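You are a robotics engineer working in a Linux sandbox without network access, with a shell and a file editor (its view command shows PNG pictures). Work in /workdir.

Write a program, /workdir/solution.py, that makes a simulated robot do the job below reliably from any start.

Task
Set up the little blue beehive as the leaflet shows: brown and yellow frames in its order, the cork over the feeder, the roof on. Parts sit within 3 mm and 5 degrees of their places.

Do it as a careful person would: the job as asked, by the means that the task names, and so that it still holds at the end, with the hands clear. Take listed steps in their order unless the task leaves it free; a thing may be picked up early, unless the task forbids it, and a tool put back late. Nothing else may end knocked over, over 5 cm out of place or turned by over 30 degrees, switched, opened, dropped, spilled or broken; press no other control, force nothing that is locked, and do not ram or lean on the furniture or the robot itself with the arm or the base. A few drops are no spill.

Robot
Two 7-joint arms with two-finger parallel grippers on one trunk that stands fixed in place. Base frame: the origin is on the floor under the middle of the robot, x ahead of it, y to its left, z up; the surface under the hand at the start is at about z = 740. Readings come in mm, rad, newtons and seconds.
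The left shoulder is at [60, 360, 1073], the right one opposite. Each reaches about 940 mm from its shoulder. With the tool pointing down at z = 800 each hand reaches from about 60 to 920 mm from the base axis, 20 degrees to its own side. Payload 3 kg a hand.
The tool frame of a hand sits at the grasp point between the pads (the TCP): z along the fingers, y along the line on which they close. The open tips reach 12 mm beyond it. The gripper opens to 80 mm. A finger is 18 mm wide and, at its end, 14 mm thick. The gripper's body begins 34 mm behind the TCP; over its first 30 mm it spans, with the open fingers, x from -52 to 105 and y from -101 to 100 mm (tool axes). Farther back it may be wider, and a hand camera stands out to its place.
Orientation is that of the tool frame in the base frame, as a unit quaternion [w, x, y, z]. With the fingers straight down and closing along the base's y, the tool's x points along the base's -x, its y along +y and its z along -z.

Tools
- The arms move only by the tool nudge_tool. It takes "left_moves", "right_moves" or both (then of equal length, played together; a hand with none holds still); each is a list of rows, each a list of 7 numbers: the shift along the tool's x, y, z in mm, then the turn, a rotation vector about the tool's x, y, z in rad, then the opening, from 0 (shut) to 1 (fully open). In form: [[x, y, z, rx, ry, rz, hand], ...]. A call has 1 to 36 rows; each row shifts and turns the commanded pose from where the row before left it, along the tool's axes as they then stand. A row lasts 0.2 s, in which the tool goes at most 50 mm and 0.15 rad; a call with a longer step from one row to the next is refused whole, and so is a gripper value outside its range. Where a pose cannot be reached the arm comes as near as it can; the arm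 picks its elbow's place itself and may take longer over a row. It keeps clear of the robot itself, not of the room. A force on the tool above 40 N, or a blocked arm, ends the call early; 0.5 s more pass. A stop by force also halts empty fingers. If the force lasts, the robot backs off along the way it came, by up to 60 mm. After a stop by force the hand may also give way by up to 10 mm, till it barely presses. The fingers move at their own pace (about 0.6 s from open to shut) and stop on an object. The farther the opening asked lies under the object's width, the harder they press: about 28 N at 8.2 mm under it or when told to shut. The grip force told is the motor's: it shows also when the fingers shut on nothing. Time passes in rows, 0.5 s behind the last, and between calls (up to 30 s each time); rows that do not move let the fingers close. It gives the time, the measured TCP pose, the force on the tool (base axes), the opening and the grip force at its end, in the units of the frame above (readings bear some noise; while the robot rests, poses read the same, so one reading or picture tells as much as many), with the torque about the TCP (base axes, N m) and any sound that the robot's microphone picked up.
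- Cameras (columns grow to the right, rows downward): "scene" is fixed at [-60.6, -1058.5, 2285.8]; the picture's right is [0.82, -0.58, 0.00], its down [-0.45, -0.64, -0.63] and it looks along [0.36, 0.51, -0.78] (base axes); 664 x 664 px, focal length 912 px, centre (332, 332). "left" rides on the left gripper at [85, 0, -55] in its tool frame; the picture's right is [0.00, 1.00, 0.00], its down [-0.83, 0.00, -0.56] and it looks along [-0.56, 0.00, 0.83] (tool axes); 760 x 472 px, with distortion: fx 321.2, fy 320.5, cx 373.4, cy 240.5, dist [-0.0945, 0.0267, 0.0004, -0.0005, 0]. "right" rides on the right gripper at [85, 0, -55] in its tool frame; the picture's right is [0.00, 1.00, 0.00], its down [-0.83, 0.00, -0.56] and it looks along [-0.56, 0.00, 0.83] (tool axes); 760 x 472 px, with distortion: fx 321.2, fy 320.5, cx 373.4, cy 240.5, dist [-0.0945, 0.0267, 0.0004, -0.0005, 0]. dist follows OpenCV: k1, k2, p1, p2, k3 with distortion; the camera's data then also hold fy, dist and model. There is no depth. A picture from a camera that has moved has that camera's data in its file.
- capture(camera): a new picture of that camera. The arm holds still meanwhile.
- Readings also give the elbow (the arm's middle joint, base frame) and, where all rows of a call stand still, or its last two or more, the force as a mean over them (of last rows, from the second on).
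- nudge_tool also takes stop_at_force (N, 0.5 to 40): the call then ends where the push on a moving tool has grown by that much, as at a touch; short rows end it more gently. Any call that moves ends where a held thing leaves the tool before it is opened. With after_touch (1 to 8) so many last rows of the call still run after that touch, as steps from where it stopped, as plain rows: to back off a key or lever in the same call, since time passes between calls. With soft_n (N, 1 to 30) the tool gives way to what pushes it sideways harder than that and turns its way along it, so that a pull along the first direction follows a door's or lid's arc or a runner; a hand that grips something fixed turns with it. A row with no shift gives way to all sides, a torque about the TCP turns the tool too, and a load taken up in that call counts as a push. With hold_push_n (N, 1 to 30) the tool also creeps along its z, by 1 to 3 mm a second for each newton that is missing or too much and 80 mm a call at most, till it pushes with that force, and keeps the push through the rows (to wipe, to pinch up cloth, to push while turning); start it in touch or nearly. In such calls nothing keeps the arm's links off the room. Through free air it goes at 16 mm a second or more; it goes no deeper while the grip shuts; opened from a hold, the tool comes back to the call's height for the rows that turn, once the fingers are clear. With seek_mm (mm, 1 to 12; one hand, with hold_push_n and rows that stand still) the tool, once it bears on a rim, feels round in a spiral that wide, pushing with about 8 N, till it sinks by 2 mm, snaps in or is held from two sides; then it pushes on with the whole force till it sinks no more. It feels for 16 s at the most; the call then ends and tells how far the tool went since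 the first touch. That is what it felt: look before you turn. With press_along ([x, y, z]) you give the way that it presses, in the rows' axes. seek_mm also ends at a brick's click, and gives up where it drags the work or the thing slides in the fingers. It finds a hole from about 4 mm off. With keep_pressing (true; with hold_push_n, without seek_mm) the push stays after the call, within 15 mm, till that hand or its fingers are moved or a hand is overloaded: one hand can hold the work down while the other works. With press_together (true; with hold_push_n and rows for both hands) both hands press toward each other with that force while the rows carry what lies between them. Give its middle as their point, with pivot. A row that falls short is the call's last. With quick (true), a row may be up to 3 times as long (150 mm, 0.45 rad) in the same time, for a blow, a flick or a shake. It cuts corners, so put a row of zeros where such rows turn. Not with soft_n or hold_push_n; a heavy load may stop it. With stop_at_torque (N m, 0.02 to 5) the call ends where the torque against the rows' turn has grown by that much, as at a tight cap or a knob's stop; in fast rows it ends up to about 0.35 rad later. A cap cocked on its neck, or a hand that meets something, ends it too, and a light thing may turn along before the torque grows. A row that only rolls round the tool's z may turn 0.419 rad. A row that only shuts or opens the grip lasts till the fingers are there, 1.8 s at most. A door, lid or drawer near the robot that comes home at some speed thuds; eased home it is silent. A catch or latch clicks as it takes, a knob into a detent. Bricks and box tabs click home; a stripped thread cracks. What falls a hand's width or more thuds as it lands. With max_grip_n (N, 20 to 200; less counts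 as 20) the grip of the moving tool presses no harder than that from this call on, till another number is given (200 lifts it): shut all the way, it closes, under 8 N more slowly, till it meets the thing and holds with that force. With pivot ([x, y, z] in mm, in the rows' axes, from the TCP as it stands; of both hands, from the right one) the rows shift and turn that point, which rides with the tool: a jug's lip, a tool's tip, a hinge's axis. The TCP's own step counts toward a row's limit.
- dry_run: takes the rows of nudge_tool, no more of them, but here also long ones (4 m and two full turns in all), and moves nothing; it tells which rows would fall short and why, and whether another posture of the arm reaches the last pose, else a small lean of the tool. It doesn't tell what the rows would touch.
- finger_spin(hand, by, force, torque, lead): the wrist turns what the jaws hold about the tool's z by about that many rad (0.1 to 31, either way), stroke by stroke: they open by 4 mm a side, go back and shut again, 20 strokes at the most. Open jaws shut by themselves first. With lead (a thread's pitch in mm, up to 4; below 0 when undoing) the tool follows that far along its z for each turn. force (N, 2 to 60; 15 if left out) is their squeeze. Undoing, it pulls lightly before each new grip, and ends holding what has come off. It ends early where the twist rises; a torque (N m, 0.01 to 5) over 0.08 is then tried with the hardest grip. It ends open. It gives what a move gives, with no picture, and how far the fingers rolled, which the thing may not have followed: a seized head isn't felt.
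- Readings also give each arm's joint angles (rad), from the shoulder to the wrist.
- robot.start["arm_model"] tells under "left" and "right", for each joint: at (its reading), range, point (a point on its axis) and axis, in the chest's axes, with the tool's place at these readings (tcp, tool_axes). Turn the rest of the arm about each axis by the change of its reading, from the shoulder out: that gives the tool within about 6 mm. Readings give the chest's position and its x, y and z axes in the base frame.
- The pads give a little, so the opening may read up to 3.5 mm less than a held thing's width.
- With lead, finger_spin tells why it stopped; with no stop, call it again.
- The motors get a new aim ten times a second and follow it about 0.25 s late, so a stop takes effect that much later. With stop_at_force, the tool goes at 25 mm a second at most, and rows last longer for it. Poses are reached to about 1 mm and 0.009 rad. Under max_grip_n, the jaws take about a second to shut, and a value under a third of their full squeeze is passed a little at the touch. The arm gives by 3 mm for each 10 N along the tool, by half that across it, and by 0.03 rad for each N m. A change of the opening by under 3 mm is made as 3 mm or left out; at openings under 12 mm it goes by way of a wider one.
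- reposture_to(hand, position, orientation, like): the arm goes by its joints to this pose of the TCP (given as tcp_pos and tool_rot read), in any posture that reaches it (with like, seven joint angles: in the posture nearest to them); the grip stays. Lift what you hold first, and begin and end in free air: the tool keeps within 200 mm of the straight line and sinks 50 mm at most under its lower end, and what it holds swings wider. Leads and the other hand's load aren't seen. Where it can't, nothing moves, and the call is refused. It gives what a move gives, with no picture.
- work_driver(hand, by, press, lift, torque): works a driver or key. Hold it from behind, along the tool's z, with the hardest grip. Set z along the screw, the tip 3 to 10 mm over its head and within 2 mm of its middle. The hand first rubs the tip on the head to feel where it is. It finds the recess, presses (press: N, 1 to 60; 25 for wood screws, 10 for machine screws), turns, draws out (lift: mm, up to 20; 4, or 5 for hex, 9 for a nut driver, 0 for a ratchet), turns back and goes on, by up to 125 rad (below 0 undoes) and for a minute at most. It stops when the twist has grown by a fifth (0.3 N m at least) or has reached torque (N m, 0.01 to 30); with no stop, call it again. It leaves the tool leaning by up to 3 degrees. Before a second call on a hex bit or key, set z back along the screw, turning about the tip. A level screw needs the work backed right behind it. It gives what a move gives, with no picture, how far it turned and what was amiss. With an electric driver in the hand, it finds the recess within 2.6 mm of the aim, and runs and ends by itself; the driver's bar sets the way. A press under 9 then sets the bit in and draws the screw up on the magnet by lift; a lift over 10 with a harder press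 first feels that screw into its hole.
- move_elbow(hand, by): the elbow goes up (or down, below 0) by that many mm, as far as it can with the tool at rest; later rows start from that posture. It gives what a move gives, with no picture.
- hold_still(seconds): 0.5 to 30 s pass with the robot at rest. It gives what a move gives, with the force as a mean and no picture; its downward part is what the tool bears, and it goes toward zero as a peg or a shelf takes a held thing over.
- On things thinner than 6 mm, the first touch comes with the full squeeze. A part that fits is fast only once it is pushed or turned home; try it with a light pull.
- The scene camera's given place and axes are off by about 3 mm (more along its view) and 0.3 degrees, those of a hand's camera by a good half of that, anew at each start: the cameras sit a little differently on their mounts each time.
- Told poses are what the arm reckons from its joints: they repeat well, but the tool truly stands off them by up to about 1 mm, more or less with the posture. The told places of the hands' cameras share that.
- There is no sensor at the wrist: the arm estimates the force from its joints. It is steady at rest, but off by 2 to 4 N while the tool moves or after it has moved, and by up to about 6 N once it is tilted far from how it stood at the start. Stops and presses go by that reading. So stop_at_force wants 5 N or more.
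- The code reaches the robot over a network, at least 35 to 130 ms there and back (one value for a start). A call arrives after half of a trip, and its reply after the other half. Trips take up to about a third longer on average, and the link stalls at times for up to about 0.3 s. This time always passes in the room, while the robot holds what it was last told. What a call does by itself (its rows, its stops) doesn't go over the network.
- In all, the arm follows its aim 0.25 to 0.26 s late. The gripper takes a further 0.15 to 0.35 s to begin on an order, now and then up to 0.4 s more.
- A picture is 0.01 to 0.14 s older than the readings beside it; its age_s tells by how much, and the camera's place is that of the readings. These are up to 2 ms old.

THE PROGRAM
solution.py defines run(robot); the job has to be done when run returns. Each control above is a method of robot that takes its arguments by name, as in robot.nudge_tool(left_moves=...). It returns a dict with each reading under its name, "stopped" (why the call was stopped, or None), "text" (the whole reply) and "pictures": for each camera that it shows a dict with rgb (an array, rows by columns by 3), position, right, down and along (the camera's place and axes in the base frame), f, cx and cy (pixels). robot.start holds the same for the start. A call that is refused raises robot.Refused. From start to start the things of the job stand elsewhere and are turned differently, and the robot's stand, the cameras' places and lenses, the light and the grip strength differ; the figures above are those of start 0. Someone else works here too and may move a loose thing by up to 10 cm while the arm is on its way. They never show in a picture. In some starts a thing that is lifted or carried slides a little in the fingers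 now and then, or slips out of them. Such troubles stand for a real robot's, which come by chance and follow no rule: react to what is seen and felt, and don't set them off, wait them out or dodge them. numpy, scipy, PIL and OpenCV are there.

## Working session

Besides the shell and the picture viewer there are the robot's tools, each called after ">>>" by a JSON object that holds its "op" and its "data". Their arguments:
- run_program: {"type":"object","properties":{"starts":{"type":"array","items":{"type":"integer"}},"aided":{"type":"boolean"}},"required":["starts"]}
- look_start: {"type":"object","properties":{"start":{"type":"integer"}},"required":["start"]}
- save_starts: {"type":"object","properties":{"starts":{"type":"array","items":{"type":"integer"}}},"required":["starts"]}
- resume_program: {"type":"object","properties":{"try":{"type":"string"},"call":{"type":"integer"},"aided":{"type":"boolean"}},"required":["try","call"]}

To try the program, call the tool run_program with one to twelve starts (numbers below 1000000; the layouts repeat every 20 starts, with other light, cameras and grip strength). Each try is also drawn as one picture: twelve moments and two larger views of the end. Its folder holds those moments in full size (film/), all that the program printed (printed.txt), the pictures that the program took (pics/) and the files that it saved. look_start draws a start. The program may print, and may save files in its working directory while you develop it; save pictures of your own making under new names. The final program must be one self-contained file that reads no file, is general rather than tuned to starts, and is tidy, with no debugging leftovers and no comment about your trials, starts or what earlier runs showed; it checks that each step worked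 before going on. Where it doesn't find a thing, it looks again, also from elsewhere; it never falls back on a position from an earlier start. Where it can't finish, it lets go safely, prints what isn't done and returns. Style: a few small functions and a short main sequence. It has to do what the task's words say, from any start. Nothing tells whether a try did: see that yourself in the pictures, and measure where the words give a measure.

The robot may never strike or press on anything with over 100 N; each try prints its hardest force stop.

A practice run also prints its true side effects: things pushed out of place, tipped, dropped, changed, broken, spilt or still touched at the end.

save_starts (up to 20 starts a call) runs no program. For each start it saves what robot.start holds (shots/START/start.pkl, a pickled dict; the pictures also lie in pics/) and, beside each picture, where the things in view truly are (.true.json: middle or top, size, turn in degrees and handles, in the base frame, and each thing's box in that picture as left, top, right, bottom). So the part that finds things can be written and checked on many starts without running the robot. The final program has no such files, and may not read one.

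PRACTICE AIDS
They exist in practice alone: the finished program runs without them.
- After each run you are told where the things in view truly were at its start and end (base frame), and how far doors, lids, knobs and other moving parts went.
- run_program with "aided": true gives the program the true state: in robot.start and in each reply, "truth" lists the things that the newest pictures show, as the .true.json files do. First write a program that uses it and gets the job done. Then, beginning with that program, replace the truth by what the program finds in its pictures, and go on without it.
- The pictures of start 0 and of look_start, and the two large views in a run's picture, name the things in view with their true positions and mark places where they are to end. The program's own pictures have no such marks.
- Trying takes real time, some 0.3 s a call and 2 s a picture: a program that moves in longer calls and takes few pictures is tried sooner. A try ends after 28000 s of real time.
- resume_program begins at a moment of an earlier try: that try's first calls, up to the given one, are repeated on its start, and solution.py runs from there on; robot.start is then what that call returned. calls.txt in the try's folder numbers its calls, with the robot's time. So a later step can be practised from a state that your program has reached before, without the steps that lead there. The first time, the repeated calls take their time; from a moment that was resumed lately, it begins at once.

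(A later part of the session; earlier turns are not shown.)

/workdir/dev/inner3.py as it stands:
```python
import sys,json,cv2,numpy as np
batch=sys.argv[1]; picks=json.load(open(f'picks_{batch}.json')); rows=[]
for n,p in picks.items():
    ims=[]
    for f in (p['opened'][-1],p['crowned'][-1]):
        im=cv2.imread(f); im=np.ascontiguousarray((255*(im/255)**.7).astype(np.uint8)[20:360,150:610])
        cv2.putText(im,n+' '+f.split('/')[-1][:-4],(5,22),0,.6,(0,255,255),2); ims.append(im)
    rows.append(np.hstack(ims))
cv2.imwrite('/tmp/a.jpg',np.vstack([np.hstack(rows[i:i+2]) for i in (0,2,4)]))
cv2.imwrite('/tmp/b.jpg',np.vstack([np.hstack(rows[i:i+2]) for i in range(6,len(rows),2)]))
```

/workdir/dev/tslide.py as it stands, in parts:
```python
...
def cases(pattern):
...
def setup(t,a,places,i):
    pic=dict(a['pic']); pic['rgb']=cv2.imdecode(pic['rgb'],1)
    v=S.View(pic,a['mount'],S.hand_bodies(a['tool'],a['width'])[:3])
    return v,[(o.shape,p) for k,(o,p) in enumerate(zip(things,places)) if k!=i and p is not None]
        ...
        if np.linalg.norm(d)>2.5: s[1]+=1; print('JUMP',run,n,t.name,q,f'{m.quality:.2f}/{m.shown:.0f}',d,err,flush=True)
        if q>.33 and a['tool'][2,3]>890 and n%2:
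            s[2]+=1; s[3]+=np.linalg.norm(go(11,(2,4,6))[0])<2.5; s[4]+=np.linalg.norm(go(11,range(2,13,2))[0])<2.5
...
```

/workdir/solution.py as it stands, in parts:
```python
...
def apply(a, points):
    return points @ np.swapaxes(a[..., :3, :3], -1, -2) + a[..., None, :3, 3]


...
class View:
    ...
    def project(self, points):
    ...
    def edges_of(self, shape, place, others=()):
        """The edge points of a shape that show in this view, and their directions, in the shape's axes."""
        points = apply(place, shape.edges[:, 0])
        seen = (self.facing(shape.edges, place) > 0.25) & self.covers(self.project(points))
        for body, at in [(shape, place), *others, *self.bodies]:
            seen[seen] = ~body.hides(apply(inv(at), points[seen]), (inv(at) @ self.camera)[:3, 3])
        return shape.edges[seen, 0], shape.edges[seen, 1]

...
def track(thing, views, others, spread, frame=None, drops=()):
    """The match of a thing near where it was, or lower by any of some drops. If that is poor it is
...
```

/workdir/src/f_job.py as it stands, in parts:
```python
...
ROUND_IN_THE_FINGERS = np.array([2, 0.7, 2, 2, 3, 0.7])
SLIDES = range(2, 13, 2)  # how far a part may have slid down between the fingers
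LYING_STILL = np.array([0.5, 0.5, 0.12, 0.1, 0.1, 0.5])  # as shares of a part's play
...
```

>>> {"op": "resume_program", "data": {"try": "032_start94", "call": 64, "aided": true}}

```text
start 94: the program ran to its end; ended at 197 s after 16 calls; force stops 0; side effects: none; picture: runs/035_start94/film.png
truly, at the start (base frame, mm): yellow foundation frame middle [795.0, -275.0, 803.0], turned -90.0 degrees; brown comb frame middle [795.0, -155.0, 803.0], turned -90.0 degrees; yellow foundation frame middle [795.0, -315.0, 803.0], turned -90.0 degrees; brown comb frame middle [795.0, -195.0, 803.0], turned -90.0 degrees; brown comb frame middle [795.0, -235.0, 803.0], turned -90.0 degrees; yellow foundation frame middle [795.0, -355.0, 803.0], turned -90.0 degrees; hive feeder middle [534.0, -34.0, 784.0], turned -50.0 degrees; feeder lid middle [539.0, -184.0, 755.0], turned -12.0 degrees; entrance gate middle [630.0, -427.0, 757.0], turned 67.0 degrees; crown board middle [575.0, 322.0, 767.0], turned -173.0 degrees; queen cell plug middle [645.0, -251.0, 775.0], turned 44.0 degrees; cork bung middle [573.0, -300.0, 764.0], turned 7.0 degrees; hive roof middle [832.0, 380.0, 784.0], turned -90.0 degrees; hive body middle [687.0, 60.0, 818.0], turned -90.0 degrees; hive parts board middle [745.0, 60.0, 793.0], turned -90.0 degrees
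truly, at the end (base frame, mm): yellow foundation frame middle [795.0, -275.0, 803.0], turned -90.0 degrees; brown comb frame middle [795.0, -155.0, 803.0], turned -90.0 degrees; yellow foundation frame middle [795.0, -315.0, 803.0], turned -90.0 degrees; brown comb frame middle [795.0, -195.0, 803.0], turned -90.0 degrees; brown comb frame middle [795.0, -235.0, 803.0], turned -90.0 degrees; yellow foundation frame middle [795.0, -355.0, 803.0], turned -90.0 degrees; hive feeder middle [705.0, -34.0, 805.0], turned -90.0 degrees; feeder lid middle [706.0, -33.0, 849.0], turned 90.0 degrees; entrance gate middle [630.0, -427.0, 757.0], turned 67.0 degrees; crown board middle [575.0, 322.0, 767.0], turned -173.0 degrees; queen cell plug middle [645.0, -251.0, 775.0], turned 44.0 degrees; cork bung middle [573.0, -300.0, 764.0], turned 7.0 degrees; hive roof middle [832.0, 380.0, 784.0], turned -90.0 degrees
Stopped: enough. Not done: feeder lid, brown frame, brown frame, brown frame, yellow frame, yellow frame, yellow frame, entrance gate, crown board, cork, queen cell plug, roof.
```

```bash
cd /workdir; cp dev/solution_clean_5.py solution.py; cut -c1-200 runs/035_start94/log.txt; grep -n "roof" runs/017_start47/log.txt | cut -c1-170; grep -A1 "v11[89] follow roof" runs/017_start47/log.txt | cut -c1-170; cd dev; python3 - <<'E'
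from tslide import *
ims=[]
for run,n,t,a,places,i,q,err in cases(['017_start47']):
    if n==118:
        v,others=setup(t,a,places,i); t.place=places[i]
        m=S.track(t,[v],others,S.IN_THE_FINGERS,a['tool'],range(2,13,2))
        im=np.ascontiguousarray(v.image[:,:,::-1])
        for p,col in ((places[i],(255,0,255)),(m.place,(0,255,0))):
            for q in v.project(S.apply(p,v.edges_of(t.shape,p,others)[0])): cv2.circle(im,tuple(np.int32(q)),1,col,-1)
        cv2.imwrite('/tmp/a.jpg',cv2.resize(im,None,fx=1.6,fy=1.6))
E
```

```text
   2s #0 joints [-0.087, 0.881, 0.775, 1.412, -0.648, 1.121, -0.784] [703.5 -35.2 909.8] 10.8
   6s #3    v1 follow feeder lid  q0.50/707 moved [ -1.3  -1.2 -11.6] err [-0.7 -0.8  0.7]
   7s #3    v1 follow feeder  q0.16/138 moved [0. 0. 0.] err [-1.2 -1.6 -0.5]
  12s #6    v2 follow feeder lid  q0.62/354 moved [-0.  -1.1  0. ] err [-1.6 -2.   0.8]
  12s #6    v2 follow feeder  q0.00/0 moved [0. 0. 0.] err [-1.3 -1.2 -0.5]
  12s #6      at12 [-0.2 -2.3  0.3 -2.1 -0.   0.1] top [-0.2 -1.4] high 1.1 F [0.7, 0.4, 0.4]
  15s #9    v3 follow feeder lid  q0.59/159 moved [ 0. -0. -0.] err [-0.8 -2.2  0.3]
  15s #9    v3 follow feeder  q0.00/0 moved [0. 0. 0.] err [-1.  -1.1 -0.5]
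  15s #9      at0 [ 0.3  0.   0.8  0.5 -0.1  0. ] top [ 0.2 -0.2] high 1.1 F [0.6, -0.8, 3.0]
  22s #15    v5 follow feeder  q0.05/4 moved [0. 0. 0.] err [-0.8 -1.1 -0.5]
  23s #15 v5 SITS feeder lid  q0.67/1451 [704.7 -34.2 848.9] tilt 0 err [-1.3 -1.2 -0.1] [ 0.5  0.9  0.4 -0.1 -0.1  0.1]
  23s #15 sits True
  25s #16 END 1 MB 143 cpu 6
150: 962s #369 v114 LOCATE roof  q0.52/1886 [781.8 430.9 783.7] tilt 0  
152: 973s #378    v117 follow roof  q0.47/563 moved [ 0.3  0.  -0. ] 
154: 981s #383    v118 follow roof FALSE q0.06/414 moved [0. 0. 0.] 
156: 985s #386    v119 follow roof  q0.46/548 moved [  0.   -1.4 -13.8] 
159: 989s #389    v120 follow roof  q0.36/543 moved [ 0.2 -0.   0.2] 
162: 995s #395 v122 SITS roof  q0.41/1714 [655.6 111.9 897.2] tilt 0  [-0.4  0.2 -0.1 -0.  -0.   0.1]
 981s #383    v118 follow roof FALSE q0.06/414 moved [0. 0. 0.] 
 981s #383    v118 follow hive  q0.00/0 moved [0. 0. 0.] 
 985s #386    v119 follow roof  q0.46/548 moved [  0.   -1.4 -13.8] 
 985s #386    v119 follow hive  q0.00/0 moved [0. 0. 0.] 
```

View /tmp/a.jpg

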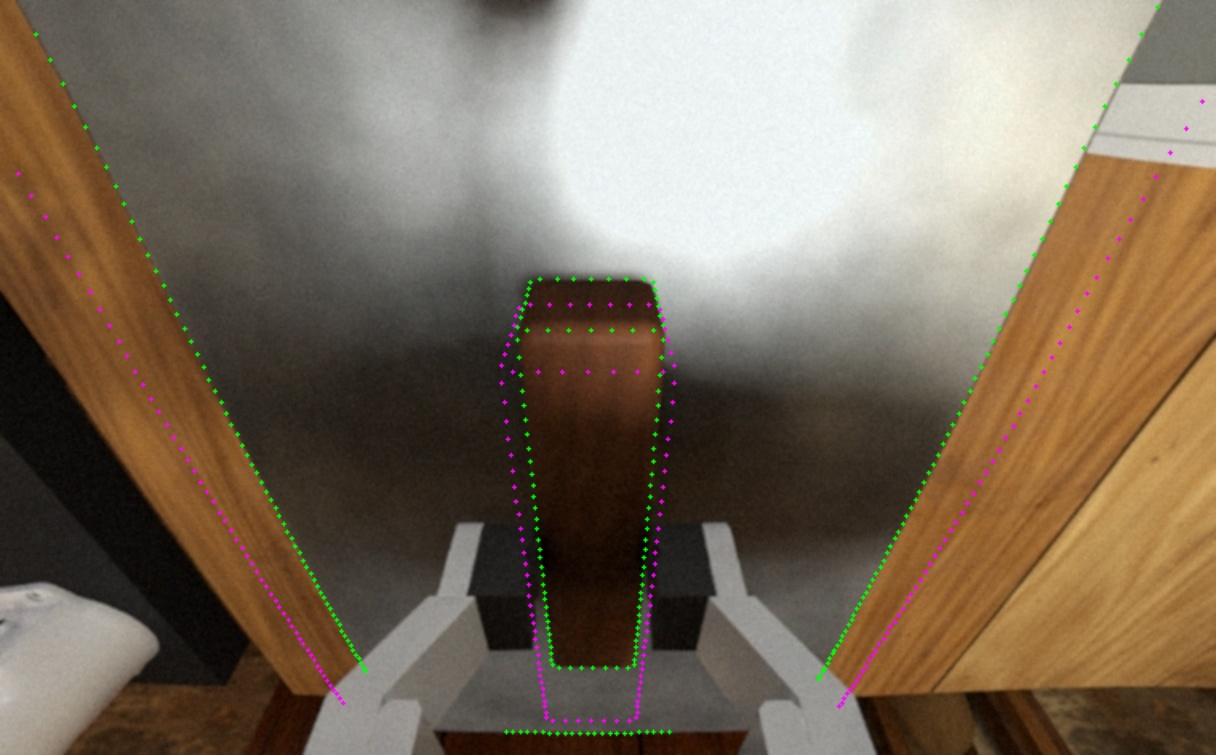

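```bash
cd /workdir; export OMP_NUM_THREADS=1; sed -i 's/SLIDES = range(2, 13, 2)/SLIDES = range(2, 17, 2)/' src/f_job.py; sh dev/build.sh final; cp solution.py dev/solution_clean_5.py; diff solution.py dev/solution_clean_4.py; cd dev; sed -i 's/range(2,13,2)/S.SLIDES/g; s/if q>.33 and a/if False and a/' tslide.py; timeout 560 python3 tslide.py '016_*' '017_*' '021_*' '031_*' 2>&1 | tail -30
```

```text
1360 solution.py
1184d1183
< SLIDES = range(2, 17, 2)  # how far a part may have slid down between the fingers
1236c1235
<         self.follow(part, views, ROUND_IN_THE_FINGERS if part.round else IN_THE_FINGERS, arm.tool, SLIDES)
---
>         self.follow(part, views, ROUND_IN_THE_FINGERS if part.round else IN_THE_FINGERS, arm.tool, drops=(2, 4, 6))
JUMP 017_start47 118 roof 0.06 0.47/544 [  0.3  -0.1 -13.5] None
feeder views, jumps, slid, caught old, caught new [52  0  0  0  0]
feeder lid views, jumps, slid, caught old, caught new [53  0  0  0  0]
brown frame views, jumps, slid, caught old, caught new [150   0   0   0   0]
yellow frame views, jumps, slid, caught old, caught new [153   0   0   0   0]
entrance gate views, jumps, slid, caught old, caught new [52  0  0  0  0]
crown board views, jumps, slid, caught old, caught new [70  0  0  0  0]
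cork views, jumps, slid, caught old, caught new [48  0  0  0  0]
queen cell plug views, jumps, slid, caught old, caught new [58  0  0  0  0]
roof views, jumps, slid, caught old, caught new [46  1  0  0  0]
```

>>> {"op": "run_program", "data": {"starts": [105,106,107,108,109,110,111,112,113,114,115,116], "aided": false}}

```text
start 105: the program ran to its end; ended at 798 s after 390 calls; force stops 0; side effects: none; picture: runs/036_start105/film.png
truly, at the start (base frame, mm): yellow foundation frame middle [745.0, -325.0, 803.0], turned -90.0 degrees; brown comb frame middle [745.0, -205.0, 803.0], turned -90.0 degrees; yellow foundation frame middle [745.0, -365.0, 803.0], turned -90.0 degrees; brown comb frame middle [745.0, -245.0, 803.0], turned -90.0 degrees; brown comb frame middle [745.0, -285.0, 803.0], turned -90.0 degrees; yellow foundation frame middle [745.0, -405.0, 803.0], turned -90.0 degrees; hive feeder middle [480.0, -48.0, 784.0], turned 122.0 degrees; feeder lid middle [580.0, -175.0, 765.0], turned -100.0 degrees; entrance gate middle [592.0, -453.0, 753.0], turned -174.0 degrees; crown board middle [512.0, 330.0, 766.0], turned -161.0 degrees; queen cell plug middle [531.0, -388.0, 775.0], turned 32.0 degrees; cork bung middle [474.0, -438.0, 752.0], turned -91.0 degrees; hive roof middle [782.0, 330.0, 784.0], turned -90.0 degrees; hive body middle [637.0, 10.0, 818.0], turned -90.0 degrees; hive parts board middle [695.0, 10.0, 793.0], turned -90.0 degrees; hive leaflet middle [990.0, 270.0, 873.0], turned -90.0 degrees
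truly, at the end (base frame, mm): entrance gate middle [573.0, 11.0, 810.0], turned -90.0 degrees; hive roof middle [656.0, 10.0, 898.0], turned -90.0 degrees
The hive is set up.

start 106: the program ran to its end; ended at 883 s after 412 calls; force stops 0; side effects: none; picture: runs/036_start106/film.png
truly, at the start (base frame, mm): yellow foundation frame middle [795.0, -375.0, 803.0], turned -90.0 degrees; brown comb frame middle [795.0, -255.0, 803.0], turned -90.0 degrees; yellow foundation frame middle [795.0, -415.0, 803.0], turned -90.0 degrees; brown comb frame middle [795.0, -295.0, 803.0], turned -90.0 degrees; brown comb frame middle [795.0, -335.0, 803.0], turned -90.0 degrees; yellow foundation frame middle [795.0, -455.0, 803.0], turned -90.0 degrees; hive feeder middle [683.0, -236.0, 789.0], turned 4.0 degrees; feeder lid middle [549.0, -320.0, 761.0], turned 110.0 degrees; entrance gate middle [695.0, -343.0, 763.0], turned -63.0 degrees; crown board middle [589.0, 219.0, 767.0], turned -14.0 degrees; queen cell plug middle [526.0, -388.0, 763.0], turned 138.0 degrees; cork bung middle [599.0, -441.0, 764.0], turned 167.0 degrees; hive roof middle [832.0, 280.0, 784.0], turned -90.0 degrees; hive body middle [687.0, -40.0, 818.0], turned -90.0 degrees; hive parts board middle [745.0, -40.0, 793.0], turned -90.0 degrees; yellow gift box left front ear middle [493.0, 68.0, 631.0], turned to -0.0 degrees (shut 90.0, open 0.0)
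truly, at the end (base frame, mm): entrance gate middle [623.0, -40.0, 810.0], turned -90.0 degrees; hive roof middle [705.0, -38.0, 898.0], turned -90.0 degrees
truly, parts that move: yellow gift box left front ear turns from 90 (shut) to 0 (open) degrees: -0 at the start, -0 to -0 on the way, -0 at the end
The hive is set up.

start 107: the program ran to its end; ended at 858 s after 399 calls; force stops 0; side effects: none; picture: runs/036_start107/film.png
truly, at the start (base frame, mm): yellow foundation frame middle [745.0, -225.0, 803.0], turned -90.0 degrees; brown comb frame middle [745.0, -105.0, 803.0], turned -90.0 degrees; yellow foundation frame middle [745.0, -265.0, 803.0], turned -90.0 degrees; brown comb frame middle [745.0, -145.0, 803.0], turned -90.0 degrees; brown comb frame middle [745.0, -185.0, 803.0], turned -90.0 degrees; yellow foundation frame middle [745.0, -305.0, 803.0], turned -90.0 degrees; hive feeder middle [629.0, -116.0, 789.0], turned 150.0 degrees; feeder lid middle [467.0, -153.0, 753.0], turned -83.0 degrees; entrance gate middle [624.0, -275.0, 797.0], turned -90.0 degrees; crown board middle [517.0, 415.0, 767.0], turned -95.0 degrees; queen cell plug middle [496.0, -319.0, 763.0], turned -133.0 degrees; cork bung middle [559.0, -297.0, 764.0], turned -25.0 degrees; hive roof middle [782.0, 430.0, 784.0], turned -90.0 degrees; hive body middle [637.0, 110.0, 818.0], turned -90.0 degrees; hive parts board middle [695.0, 110.0, 793.0], turned -90.0 degrees
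truly, at the end (base frame, mm): entrance gate middle [573.0, 110.0, 810.0], turned -90.0 degrees; hive roof middle [656.0, 110.0, 898.0], turned -90.0 degrees
Setback: the feeder lid is not where it was.
The hive is set up.

start 108: the program ran to its end; ended at 904 s after 420 calls; force stops 0; side effects: none; picture: runs/036_start108/film.png
truly, at the start (base frame, mm): yellow foundation frame middle [845.0, -325.0, 803.0], turned -90.0 degrees; brown comb frame middle [845.0, -205.0, 803.0], turned -90.0 degrees; yellow foundation frame middle [845.0, -365.0, 803.0], turned -90.0 degrees; brown comb frame middle [845.0, -245.0, 803.0], turned -90.0 degrees; brown comb frame middle [845.0, -285.0, 803.0], turned -90.0 degrees; yellow foundation frame middle [845.0, -405.0, 803.0], turned -90.0 degrees; hive feeder middle [579.0, -199.0, 777.0], turned 165.0 degrees; feeder lid middle [699.0, -281.0, 765.0], turned 76.0 degrees; entrance gate middle [644.0, -433.0, 757.0], turned 27.0 degrees; crown board middle [643.0, 309.0, 767.0], turned 119.0 degrees; queen cell plug middle [691.0, -376.0, 775.0], turned -170.0 degrees; cork bung middle [576.0, -351.0, 752.0], turned -168.0 degrees; hive roof middle [882.0, 330.0, 784.0], turned -90.0 degrees; hive body middle [737.0, 10.0, 818.0], turned -90.0 degrees; hive parts board middle [795.0, 10.0, 793.0], turned -90.0 degrees
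truly, at the end (base frame, mm): entrance gate middle [673.0, 10.0, 810.0], turned -90.0 degrees; hive roof middle [755.0, 9.0, 898.0], turned -90.0 degrees
The hive is set up.

start 109: the program ran to its end; ended at 1196 s after 491 calls; force stops 0; side effects: none; picture: runs/036_start109/film.png
truly, at the start (base frame, mm): yellow foundation frame middle [745.0, -275.0, 803.0], turned -90.0 degrees; brown comb frame middle [745.0, -155.0, 803.0], turned -90.0 degrees; yellow foundation frame middle [745.0, -315.0, 803.0], turned -90.0 degrees; brown comb frame middle [745.0, -195.0, 803.0], turned -90.0 degrees; brown comb frame middle [745.0, -235.0, 803.0], turned -90.0 degrees; yellow foundation frame middle [745.0, -355.0, 803.0], turned -90.0 degrees; hive feeder middle [479.0, -125.0, 784.0], turned -64.0 degrees; feeder lid middle [625.0, -419.0, 762.0], turned 67.0 degrees; entrance gate middle [516.0, -208.0, 753.0], turned 90.0 degrees; crown board middle [520.0, 432.0, 767.0], turned -57.0 degrees; queen cell plug middle [492.0, -362.0, 763.0], turned -139.0 degrees; cork bung middle [479.0, -303.0, 752.0], turned -31.0 degrees; hive roof middle [782.0, 380.0, 784.0], turned -90.0 degrees; hive body middle [637.0, 60.0, 818.0], turned -90.0 degrees; hive parts board middle [695.0, 60.0, 793.0], turned -90.0 degrees
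truly, at the end (base frame, mm): entrance gate middle [573.0, 60.0, 810.0], turned -90.0 degrees; hive roof middle [656.0, 59.0, 898.0], turned -90.0 degrees
Setback: the feeder is not where it was.
Setback: the right arm stopped short (stopped in row 8 (right hand): the held thing left the tool; the commanded pose is now the measured one).
Setback: the right arm stopped short (stopped in row 6 (right hand): the held thing left the tool; the commanded pose is now the measured one).
Setback: the yellow frame did not come up with the fingers.
The hive is set up.

start 110: the program ran to its end; ended at 804 s after 394 calls; force stops 0; side effects: none; picture: runs/036_start110/film.png
truly, at the start (base frame, mm): yellow foundation frame middle [845.0, -375.0, 803.0], turned -90.0 degrees; brown comb frame middle [845.0, -255.0, 803.0], turned -90.0 degrees; yellow foundation frame middle [845.0, -415.0, 803.0], turned -90.0 degrees; brown comb frame middle [845.0, -295.0, 803.0], turned -90.0 degrees; brown comb frame middle [845.0, -335.0, 803.0], turned -90.0 degrees; yellow foundation frame middle [845.0, -455.0, 803.0], turned -90.0 degrees; hive feeder middle [696.0, -240.0, 789.0], turned -90.0 degrees; feeder lid middle [623.0, -319.0, 765.0], turned 116.0 degrees; entrance gate middle [613.0, -182.0, 753.0], turned 66.0 degrees; crown board middle [592.0, 235.0, 765.0], turned -170.0 degrees; queen cell plug middle [595.0, -418.0, 763.0], turned 22.0 degrees; cork bung middle [632.0, -487.0, 764.0], turned -79.0 degrees; hive roof middle [868.0, 333.0, 784.0], turned 97.0 degrees; hive body middle [737.0, -40.0, 818.0], turned -90.0 degrees
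truly, at the end (base frame, mm): entrance gate middle [673.0, -40.0, 810.0], turned -90.0 degrees; hive roof middle [755.0, -38.0, 898.0], turned 90.0 degrees
The hive is set up.

start 111: the program ran to its end; ended at 768 s after 376 calls; force stops 0; side effects: none; picture: runs/036_start111/film.png
truly, at the start (base frame, mm): yellow foundation frame middle [745.0, -375.0, 803.0], turned -90.0 degrees; brown comb frame middle [745.0, -255.0, 803.0], turned -90.0 degrees; yellow foundation frame middle [745.0, -415.0, 803.0], turned -90.0 degrees; brown comb frame middle [745.0, -295.0, 803.0], turned -90.0 degrees; brown comb frame middle [745.0, -335.0, 803.0], turned -90.0 degrees; yellow foundation frame middle [745.0, -455.0, 803.0], turned -90.0 degrees; hive feeder middle [635.0, -253.0, 789.0], turned -13.0 degrees; feeder lid middle [491.0, -322.0, 760.0], turned -89.0 degrees; entrance gate middle [624.0, -425.0, 797.0], turned -90.0 degrees; crown board middle [591.0, 315.0, 767.0], turned -77.0 degrees; queen cell plug middle [576.0, -354.0, 775.0], turned -115.0 degrees; cork bung middle [502.0, -412.0, 752.0], turned 135.0 degrees; hive roof middle [782.0, 280.0, 784.0], turned -90.0 degrees; hive body middle [637.0, -40.0, 818.0], turned -90.0 degrees; hive parts board middle [695.0, -40.0, 793.0], turned -90.0 degrees; hive leaflet middle [996.0, 218.0, 873.0], turned -91.0 degrees
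truly, at the end (base frame, mm): entrance gate middle [573.0, -39.0, 810.0], turned -90.0 degrees; hive roof middle [655.0, -38.0, 898.0], turned -90.0 degrees
The hive is set up.

start 112: the program ran to its end; ended at 1117 s after 478 calls; force stops 0; side effects: none; picture: runs/036_start112/film.png
truly, at the start (base frame, mm): yellow foundation frame middle [845.0, -325.0, 803.0], turned -90.0 degrees; brown comb frame middle [845.0, -205.0, 803.0], turned -90.0 degrees; yellow foundation frame middle [845.0, -365.0, 803.0], turned -90.0 degrees; brown comb frame middle [845.0, -245.0, 803.0], turned -90.0 degrees; brown comb frame middle [845.0, -285.0, 803.0], turned -90.0 degrees; yellow foundation frame middle [845.0, -405.0, 803.0], turned -90.0 degrees; hive feeder middle [577.0, -154.0, 783.0], turned 119.0 degrees; feeder lid middle [623.0, -289.0, 765.0], turned 92.0 degrees; entrance gate middle [548.0, -457.0, 745.0], turned -77.0 degrees; crown board middle [675.0, 385.0, 767.0], turned -74.0 degrees; queen cell plug middle [592.0, -393.0, 763.0], turned 107.0 degrees; cork bung middle [646.0, -405.0, 764.0], turned -18.0 degrees; hive roof middle [882.0, 330.0, 784.0], turned -90.0 degrees; hive body middle [737.0, 10.0, 818.0], turned -90.0 degrees
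truly, at the end (base frame, mm): entrance gate middle [673.0, 10.0, 810.0], turned -90.0 degrees; hive roof middle [756.0, 9.0, 898.0], turned -90.0 degrees
Setback: the yellow frame did not come up with the fingers.
Setback: the right arm stopped short (stopped in row 16 (right hand): the held thing left the tool; the commanded pose is now the measured one).
Setback: the queen cell plug is not where it was.
The hive is set up.

start 113: the program ran to its end; ended at 1590 s after 593 calls; force stops 0; side effects: none; picture: runs/036_start113/film.png
truly, at the start (base frame, mm): yellow foundation frame middle [795.0, -225.0, 803.0], turned -90.0 degrees; brown comb frame middle [795.0, -105.0, 803.0], turned -90.0 degrees; yellow foundation frame middle [795.0, -265.0, 803.0], turned -90.0 degrees; brown comb frame middle [795.0, -145.0, 803.0], turned -90.0 degrees; brown comb frame middle [795.0, -185.0, 803.0], turned -90.0 degrees; yellow foundation frame middle [795.0, -305.0, 803.0], turned -90.0 degrees; hive feeder middle [525.0, -50.0, 783.0], turned -99.0 degrees; feeder lid middle [645.0, -170.0, 765.0], turned -90.0 degrees; entrance gate middle [629.0, -348.0, 757.0], turned -71.0 degrees; crown board middle [578.0, 426.0, 767.0], turned -115.0 degrees; queen cell plug middle [554.0, -322.0, 763.0], turned -6.0 degrees; cork bung middle [540.0, -249.0, 752.0], turned 161.0 degrees; hive roof middle [832.0, 430.0, 784.0], turned -90.0 degrees; hive body middle [687.0, 110.0, 818.0], turned -90.0 degrees; hive parts board middle [745.0, 110.0, 793.0], turned -90.0 degrees
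truly, at the end (base frame, mm): entrance gate middle [623.0, 109.0, 810.0], turned -90.0 degrees; hive roof middle [705.0, 109.0, 898.0], turned -90.0 degrees
truly, parts that move: yellow gift box left front ear turns from 90 (shut) to 0 (open) degrees: -0 at the start, -0 to -0 on the way, -0 at the end; yellow gift box front wall turns from 90 (shut) to 0 (open) degrees: -0 at the start, -0 to -0 on the way, -0 at the end
Setback: the right arm stopped short (stopped in row 9 (right hand): the held thing left the tool; the commanded pose is now the measured one).
Setback: the yellow frame did not come up with the fingers.
Setback: the crown board did not come up with the fingers.
The hive is set up.

start 114: the program ran to its end; ended at 808 s after 392 calls; force stops 0; side effects: none; picture: runs/036_start114/film.png
truly, at the start (base frame, mm): yellow foundation frame middle [795.0, -275.0, 803.0], turned -90.0 degrees; brown comb frame middle [795.0, -155.0, 803.0], turned -90.0 degrees; yellow foundation frame middle [795.0, -315.0, 803.0], turned -90.0 degrees; brown comb frame middle [795.0, -195.0, 803.0], turned -90.0 degrees; brown comb frame middle [795.0, -235.0, 803.0], turned -90.0 degrees; yellow foundation frame middle [795.0, -355.0, 803.0], turned -90.0 degrees; hive feeder middle [534.0, -34.0, 784.0], turned -50.0 degrees; feeder lid middle [539.0, -184.0, 755.0], turned -12.0 degrees; entrance gate middle [630.0, -427.0, 757.0], turned 67.0 degrees; crown board middle [575.0, 322.0, 767.0], turned -173.0 degrees; queen cell plug middle [645.0, -251.0, 775.0], turned 44.0 degrees; cork bung middle [573.0, -300.0, 764.0], turned 7.0 degrees; hive roof middle [832.0, 380.0, 784.0], turned -90.0 degrees; hive body middle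 [687.0, 60.0, 818.0], turned -90.0 degrees; hive parts board middle [745.0, 60.0, 793.0], turned -90.0 degrees
truly, at the end (base frame, mm): entrance gate middle [623.0, 61.0, 810.0], turned -90.0 degrees; hive roof middle [705.0, 61.0, 898.0], turned -90.0 degrees
The hive is set up.

start 115: the program ran to its end; ended at 1049 s after 475 calls; force stops 0; side effects: none; picture: runs/036_start115/film.png
truly, at the start (base frame, mm): yellow foundation frame middle [795.0, -225.0, 803.0], turned -90.0 degrees; brown comb frame middle [795.0, -105.0, 803.0], turned -90.0 degrees; yellow foundation frame middle [795.0, -265.0, 803.0], turned -90.0 degrees; brown comb frame middle [795.0, -145.0, 803.0], turned -90.0 degrees; brown comb frame middle [795.0, -185.0, 803.0], turned -90.0 degrees; yellow foundation frame middle [795.0, -305.0, 803.0], turned -90.0 degrees; hive feeder middle [596.0, -59.0, 789.0], turned -90.0 degrees; feeder lid middle [537.0, -170.0, 759.0], turned -144.0 degrees; entrance gate middle [681.0, -138.0, 757.0], turned -158.0 degrees; crown board middle [581.0, 483.0, 767.0], turned -138.0 degrees; queen cell plug middle [621.0, -313.0, 775.0], turned -148.0 degrees; cork bung middle [537.0, -280.0, 752.0], turned -170.0 degrees; hive roof middle [832.0, 430.0, 784.0], turned -90.0 degrees; hive body middle [687.0, 110.0, 818.0], turned -90.0 degrees
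truly, at the end (base frame, mm): entrance gate middle [625.0, 112.0, 810.0], turned -91.0 degrees; hive roof middle [707.0, 110.0, 898.0], turned -91.0 degrees
The hive is set up.

start 116: the program ran to its end; ended at 1087 s after 477 calls; force stops 0; side effects: none; picture: runs/036_start116/film.png
truly, at the start (base frame, mm): yellow foundation frame middle [745.0, -325.0, 803.0], turned -90.0 degrees; brown comb frame middle [745.0, -205.0, 803.0], turned -90.0 degrees; yellow foundation frame middle [745.0, -365.0, 803.0], turned -90.0 degrees; brown comb frame middle [745.0, -245.0, 803.0], turned -90.0 degrees; brown comb frame middle [745.0, -285.0, 803.0], turned -90.0 degrees; yellow foundation frame middle [745.0, -405.0, 803.0], turned -90.0 degrees; hive feeder middle [479.0, -225.0, 782.0], turned -23.0 degrees; feeder lid middle [609.0, -229.0, 765.0], turned -131.0 degrees; entrance gate middle [517.0, -436.0, 750.0], turned -43.0 degrees; crown board middle [529.0, 391.0, 767.0], turned 54.0 degrees; queen cell plug middle [499.0, -373.0, 763.0], turned 113.0 degrees; cork bung middle [575.0, -437.0, 764.0], turned 154.0 degrees; hive roof middle [782.0, 330.0, 784.0], turned -90.0 degrees; hive body middle [637.0, 10.0, 818.0], turned -90.0 degrees
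truly, at the end (base frame, mm): entrance gate middle [573.0, 12.0, 810.0], turned -90.0 degrees; hive roof middle [655.0, 11.0, 898.0], turned -90.0 degrees
Setback: the cork did not come up with the fingers.
Setback: the left arm refused (it found no way there; nothing moved).
The hive is set up.
```

```bash
cd /workdir; cmp solution.py dev/solution_clean_5.py && cmp solution.py runs/036_start105/solution.py && echo same; cd dev; export OMP_NUM_THREADS=1; echo '{"105":[656,10,0],"106":[705,-39,0],"107":[656,110,0],"108":[755,9,0],"109":[656,59,0],"110":[755,-39,0],"111":[655,-39,0],"112":[756,9,0],"113":[705,109,0],"114":[705,61,0],"115":[707,110,-1],"116":[655,11,0]}' > roofs_036.json; python3 inner2.py 036; python3 inner3.py 036
```

```text
same
105 [('242_right', 193), ('244_right', 167), ('259_right', 197), ('270_right', 184), ('313_left', 203), ('315_left', 232), ('323_left', 243), ('325_left', 236)] | [('393_right', 110), ('396_right', 99), ('400_right', 206), ('402_right', 193), ('412_left', 242), ('414_left', 237)]
106 [('258_right', 197), ('268_right', 181), ('270_right', 220), ('295_right', 238), ('297_right', 242), ('337_left', 202), ('349_right', 237), ('351_right', 243)] | [('417_right', 113), ('420_right', 103), ('425_right', 207), ('427_right', 194), ('436_left', 243), ('438_left', 236)]
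107 [('265_left', 181), ('281_right', 194), ('291_right', 189), ('293_right', 222), ('321_left', 207), ('323_left', 233), ('332_left', 244), ('334_left', 238)] | [('401_right', 107), ('404_right', 99), ('410_left', 214), ('412_left', 200), ('420_left', 244), ('422_left', 238)]
108 [('273_right', 194), ('275_right', 166), ('290_right', 182), ('301_right', 181), ('303_right', 218), ('343_left', 206), ('354_left', 243), ('356_left', 238)] | [('423_right', 112), ('426_right', 103), ('431_right', 206), ('433_right', 193), ('442_left', 243), ('444_left', 239)]
109 [('344_right', 114), ('350_right', 165), ('365_right', 192), ('375_right', 186), ('395_right', 267), ('417_left', 205), ('427_left', 243), ('429_left', 240)] | [('496_right', 106), ('499_right', 97), ('503_right', 206), ('505_right', 192), ('514_left', 244), ('516_left', 238)]
110 [('239_right', 194), ('241_right', 168), ('256_right', 182), ('267_right', 179), ('269_right', 220), ('317_right', 206), ('328_right', 235), ('330_right', 243)] | [('396_right', 113), ('400_right', 104), ('404_right', 205), ('406_right', 194), ('415_left', 243), ('417_left', 235)]
111 [('232_right', 119), ('235_right', 115), ('239_right', 194), ('242_right', 168), ('257_right', 198), ('267_right', 183), ('308_left', 246), ('310_left', 237)] | [('378_right', 112), ('381_right', 102), ('385_right', 207), ('387_right', 194), ('397_left', 244), ('399_left', 236)]
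112 [('288_right', 182), ('299_right', 181), ('301_right', 219), ('324_right', 181), ('326_right', 219), ('381_left', 205), ('392_left', 245), ('394_left', 237)] | [('488_left', 139), ('491_left', 132), ('495_left', 214), ('497_left', 200), ('505_left', 244), ('507_left', 237)]
113 [('421_right', 187), ('462_left', 211), ('472_left', 243), ('474_left', 240), ('491_left', 243), ('493_left', 241), ('506_left', 243), ('508_left', 240)] | [('604_right', 115), ('607_right', 106), ('612_left', 214), ('614_left', 200), ('622_left', 244), ('624_left', 239)]
114 [('243_right', 192), ('246_right', 166), ('261_right', 193), ('271_right', 184), ('273_right', 220), ('314_left', 206), ('325_left', 244), ('327_left', 238)] | [('394_right', 112), ('397_right', 104), ('401_right', 205), ('404_right', 192), ('413_left', 244), ('415_left', 239)]
115 [('326_right', 186), ('328_right', 219), ('361_right', 233), ('363_right', 245), ('381_right', 329), ('403_left', 211), ('413_left', 243), ('415_left', 240)] | [('482_right', 114), ('485_right', 105), ('490_left', 214), ('492_left', 201), ('501_left', 242), ('503_left', 238)]
116 [('267_right', 202), ('277_right', 184), ('298_right', 290), ('320_left', 202), ('322_left', 233), ('331_left', 246), ('333_left', 237)] | [('486_right', 109), ('489_right', 99), ('493_right', 208), ('495_right', 194), ('505_left', 243), ('507_left', 238)]
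```

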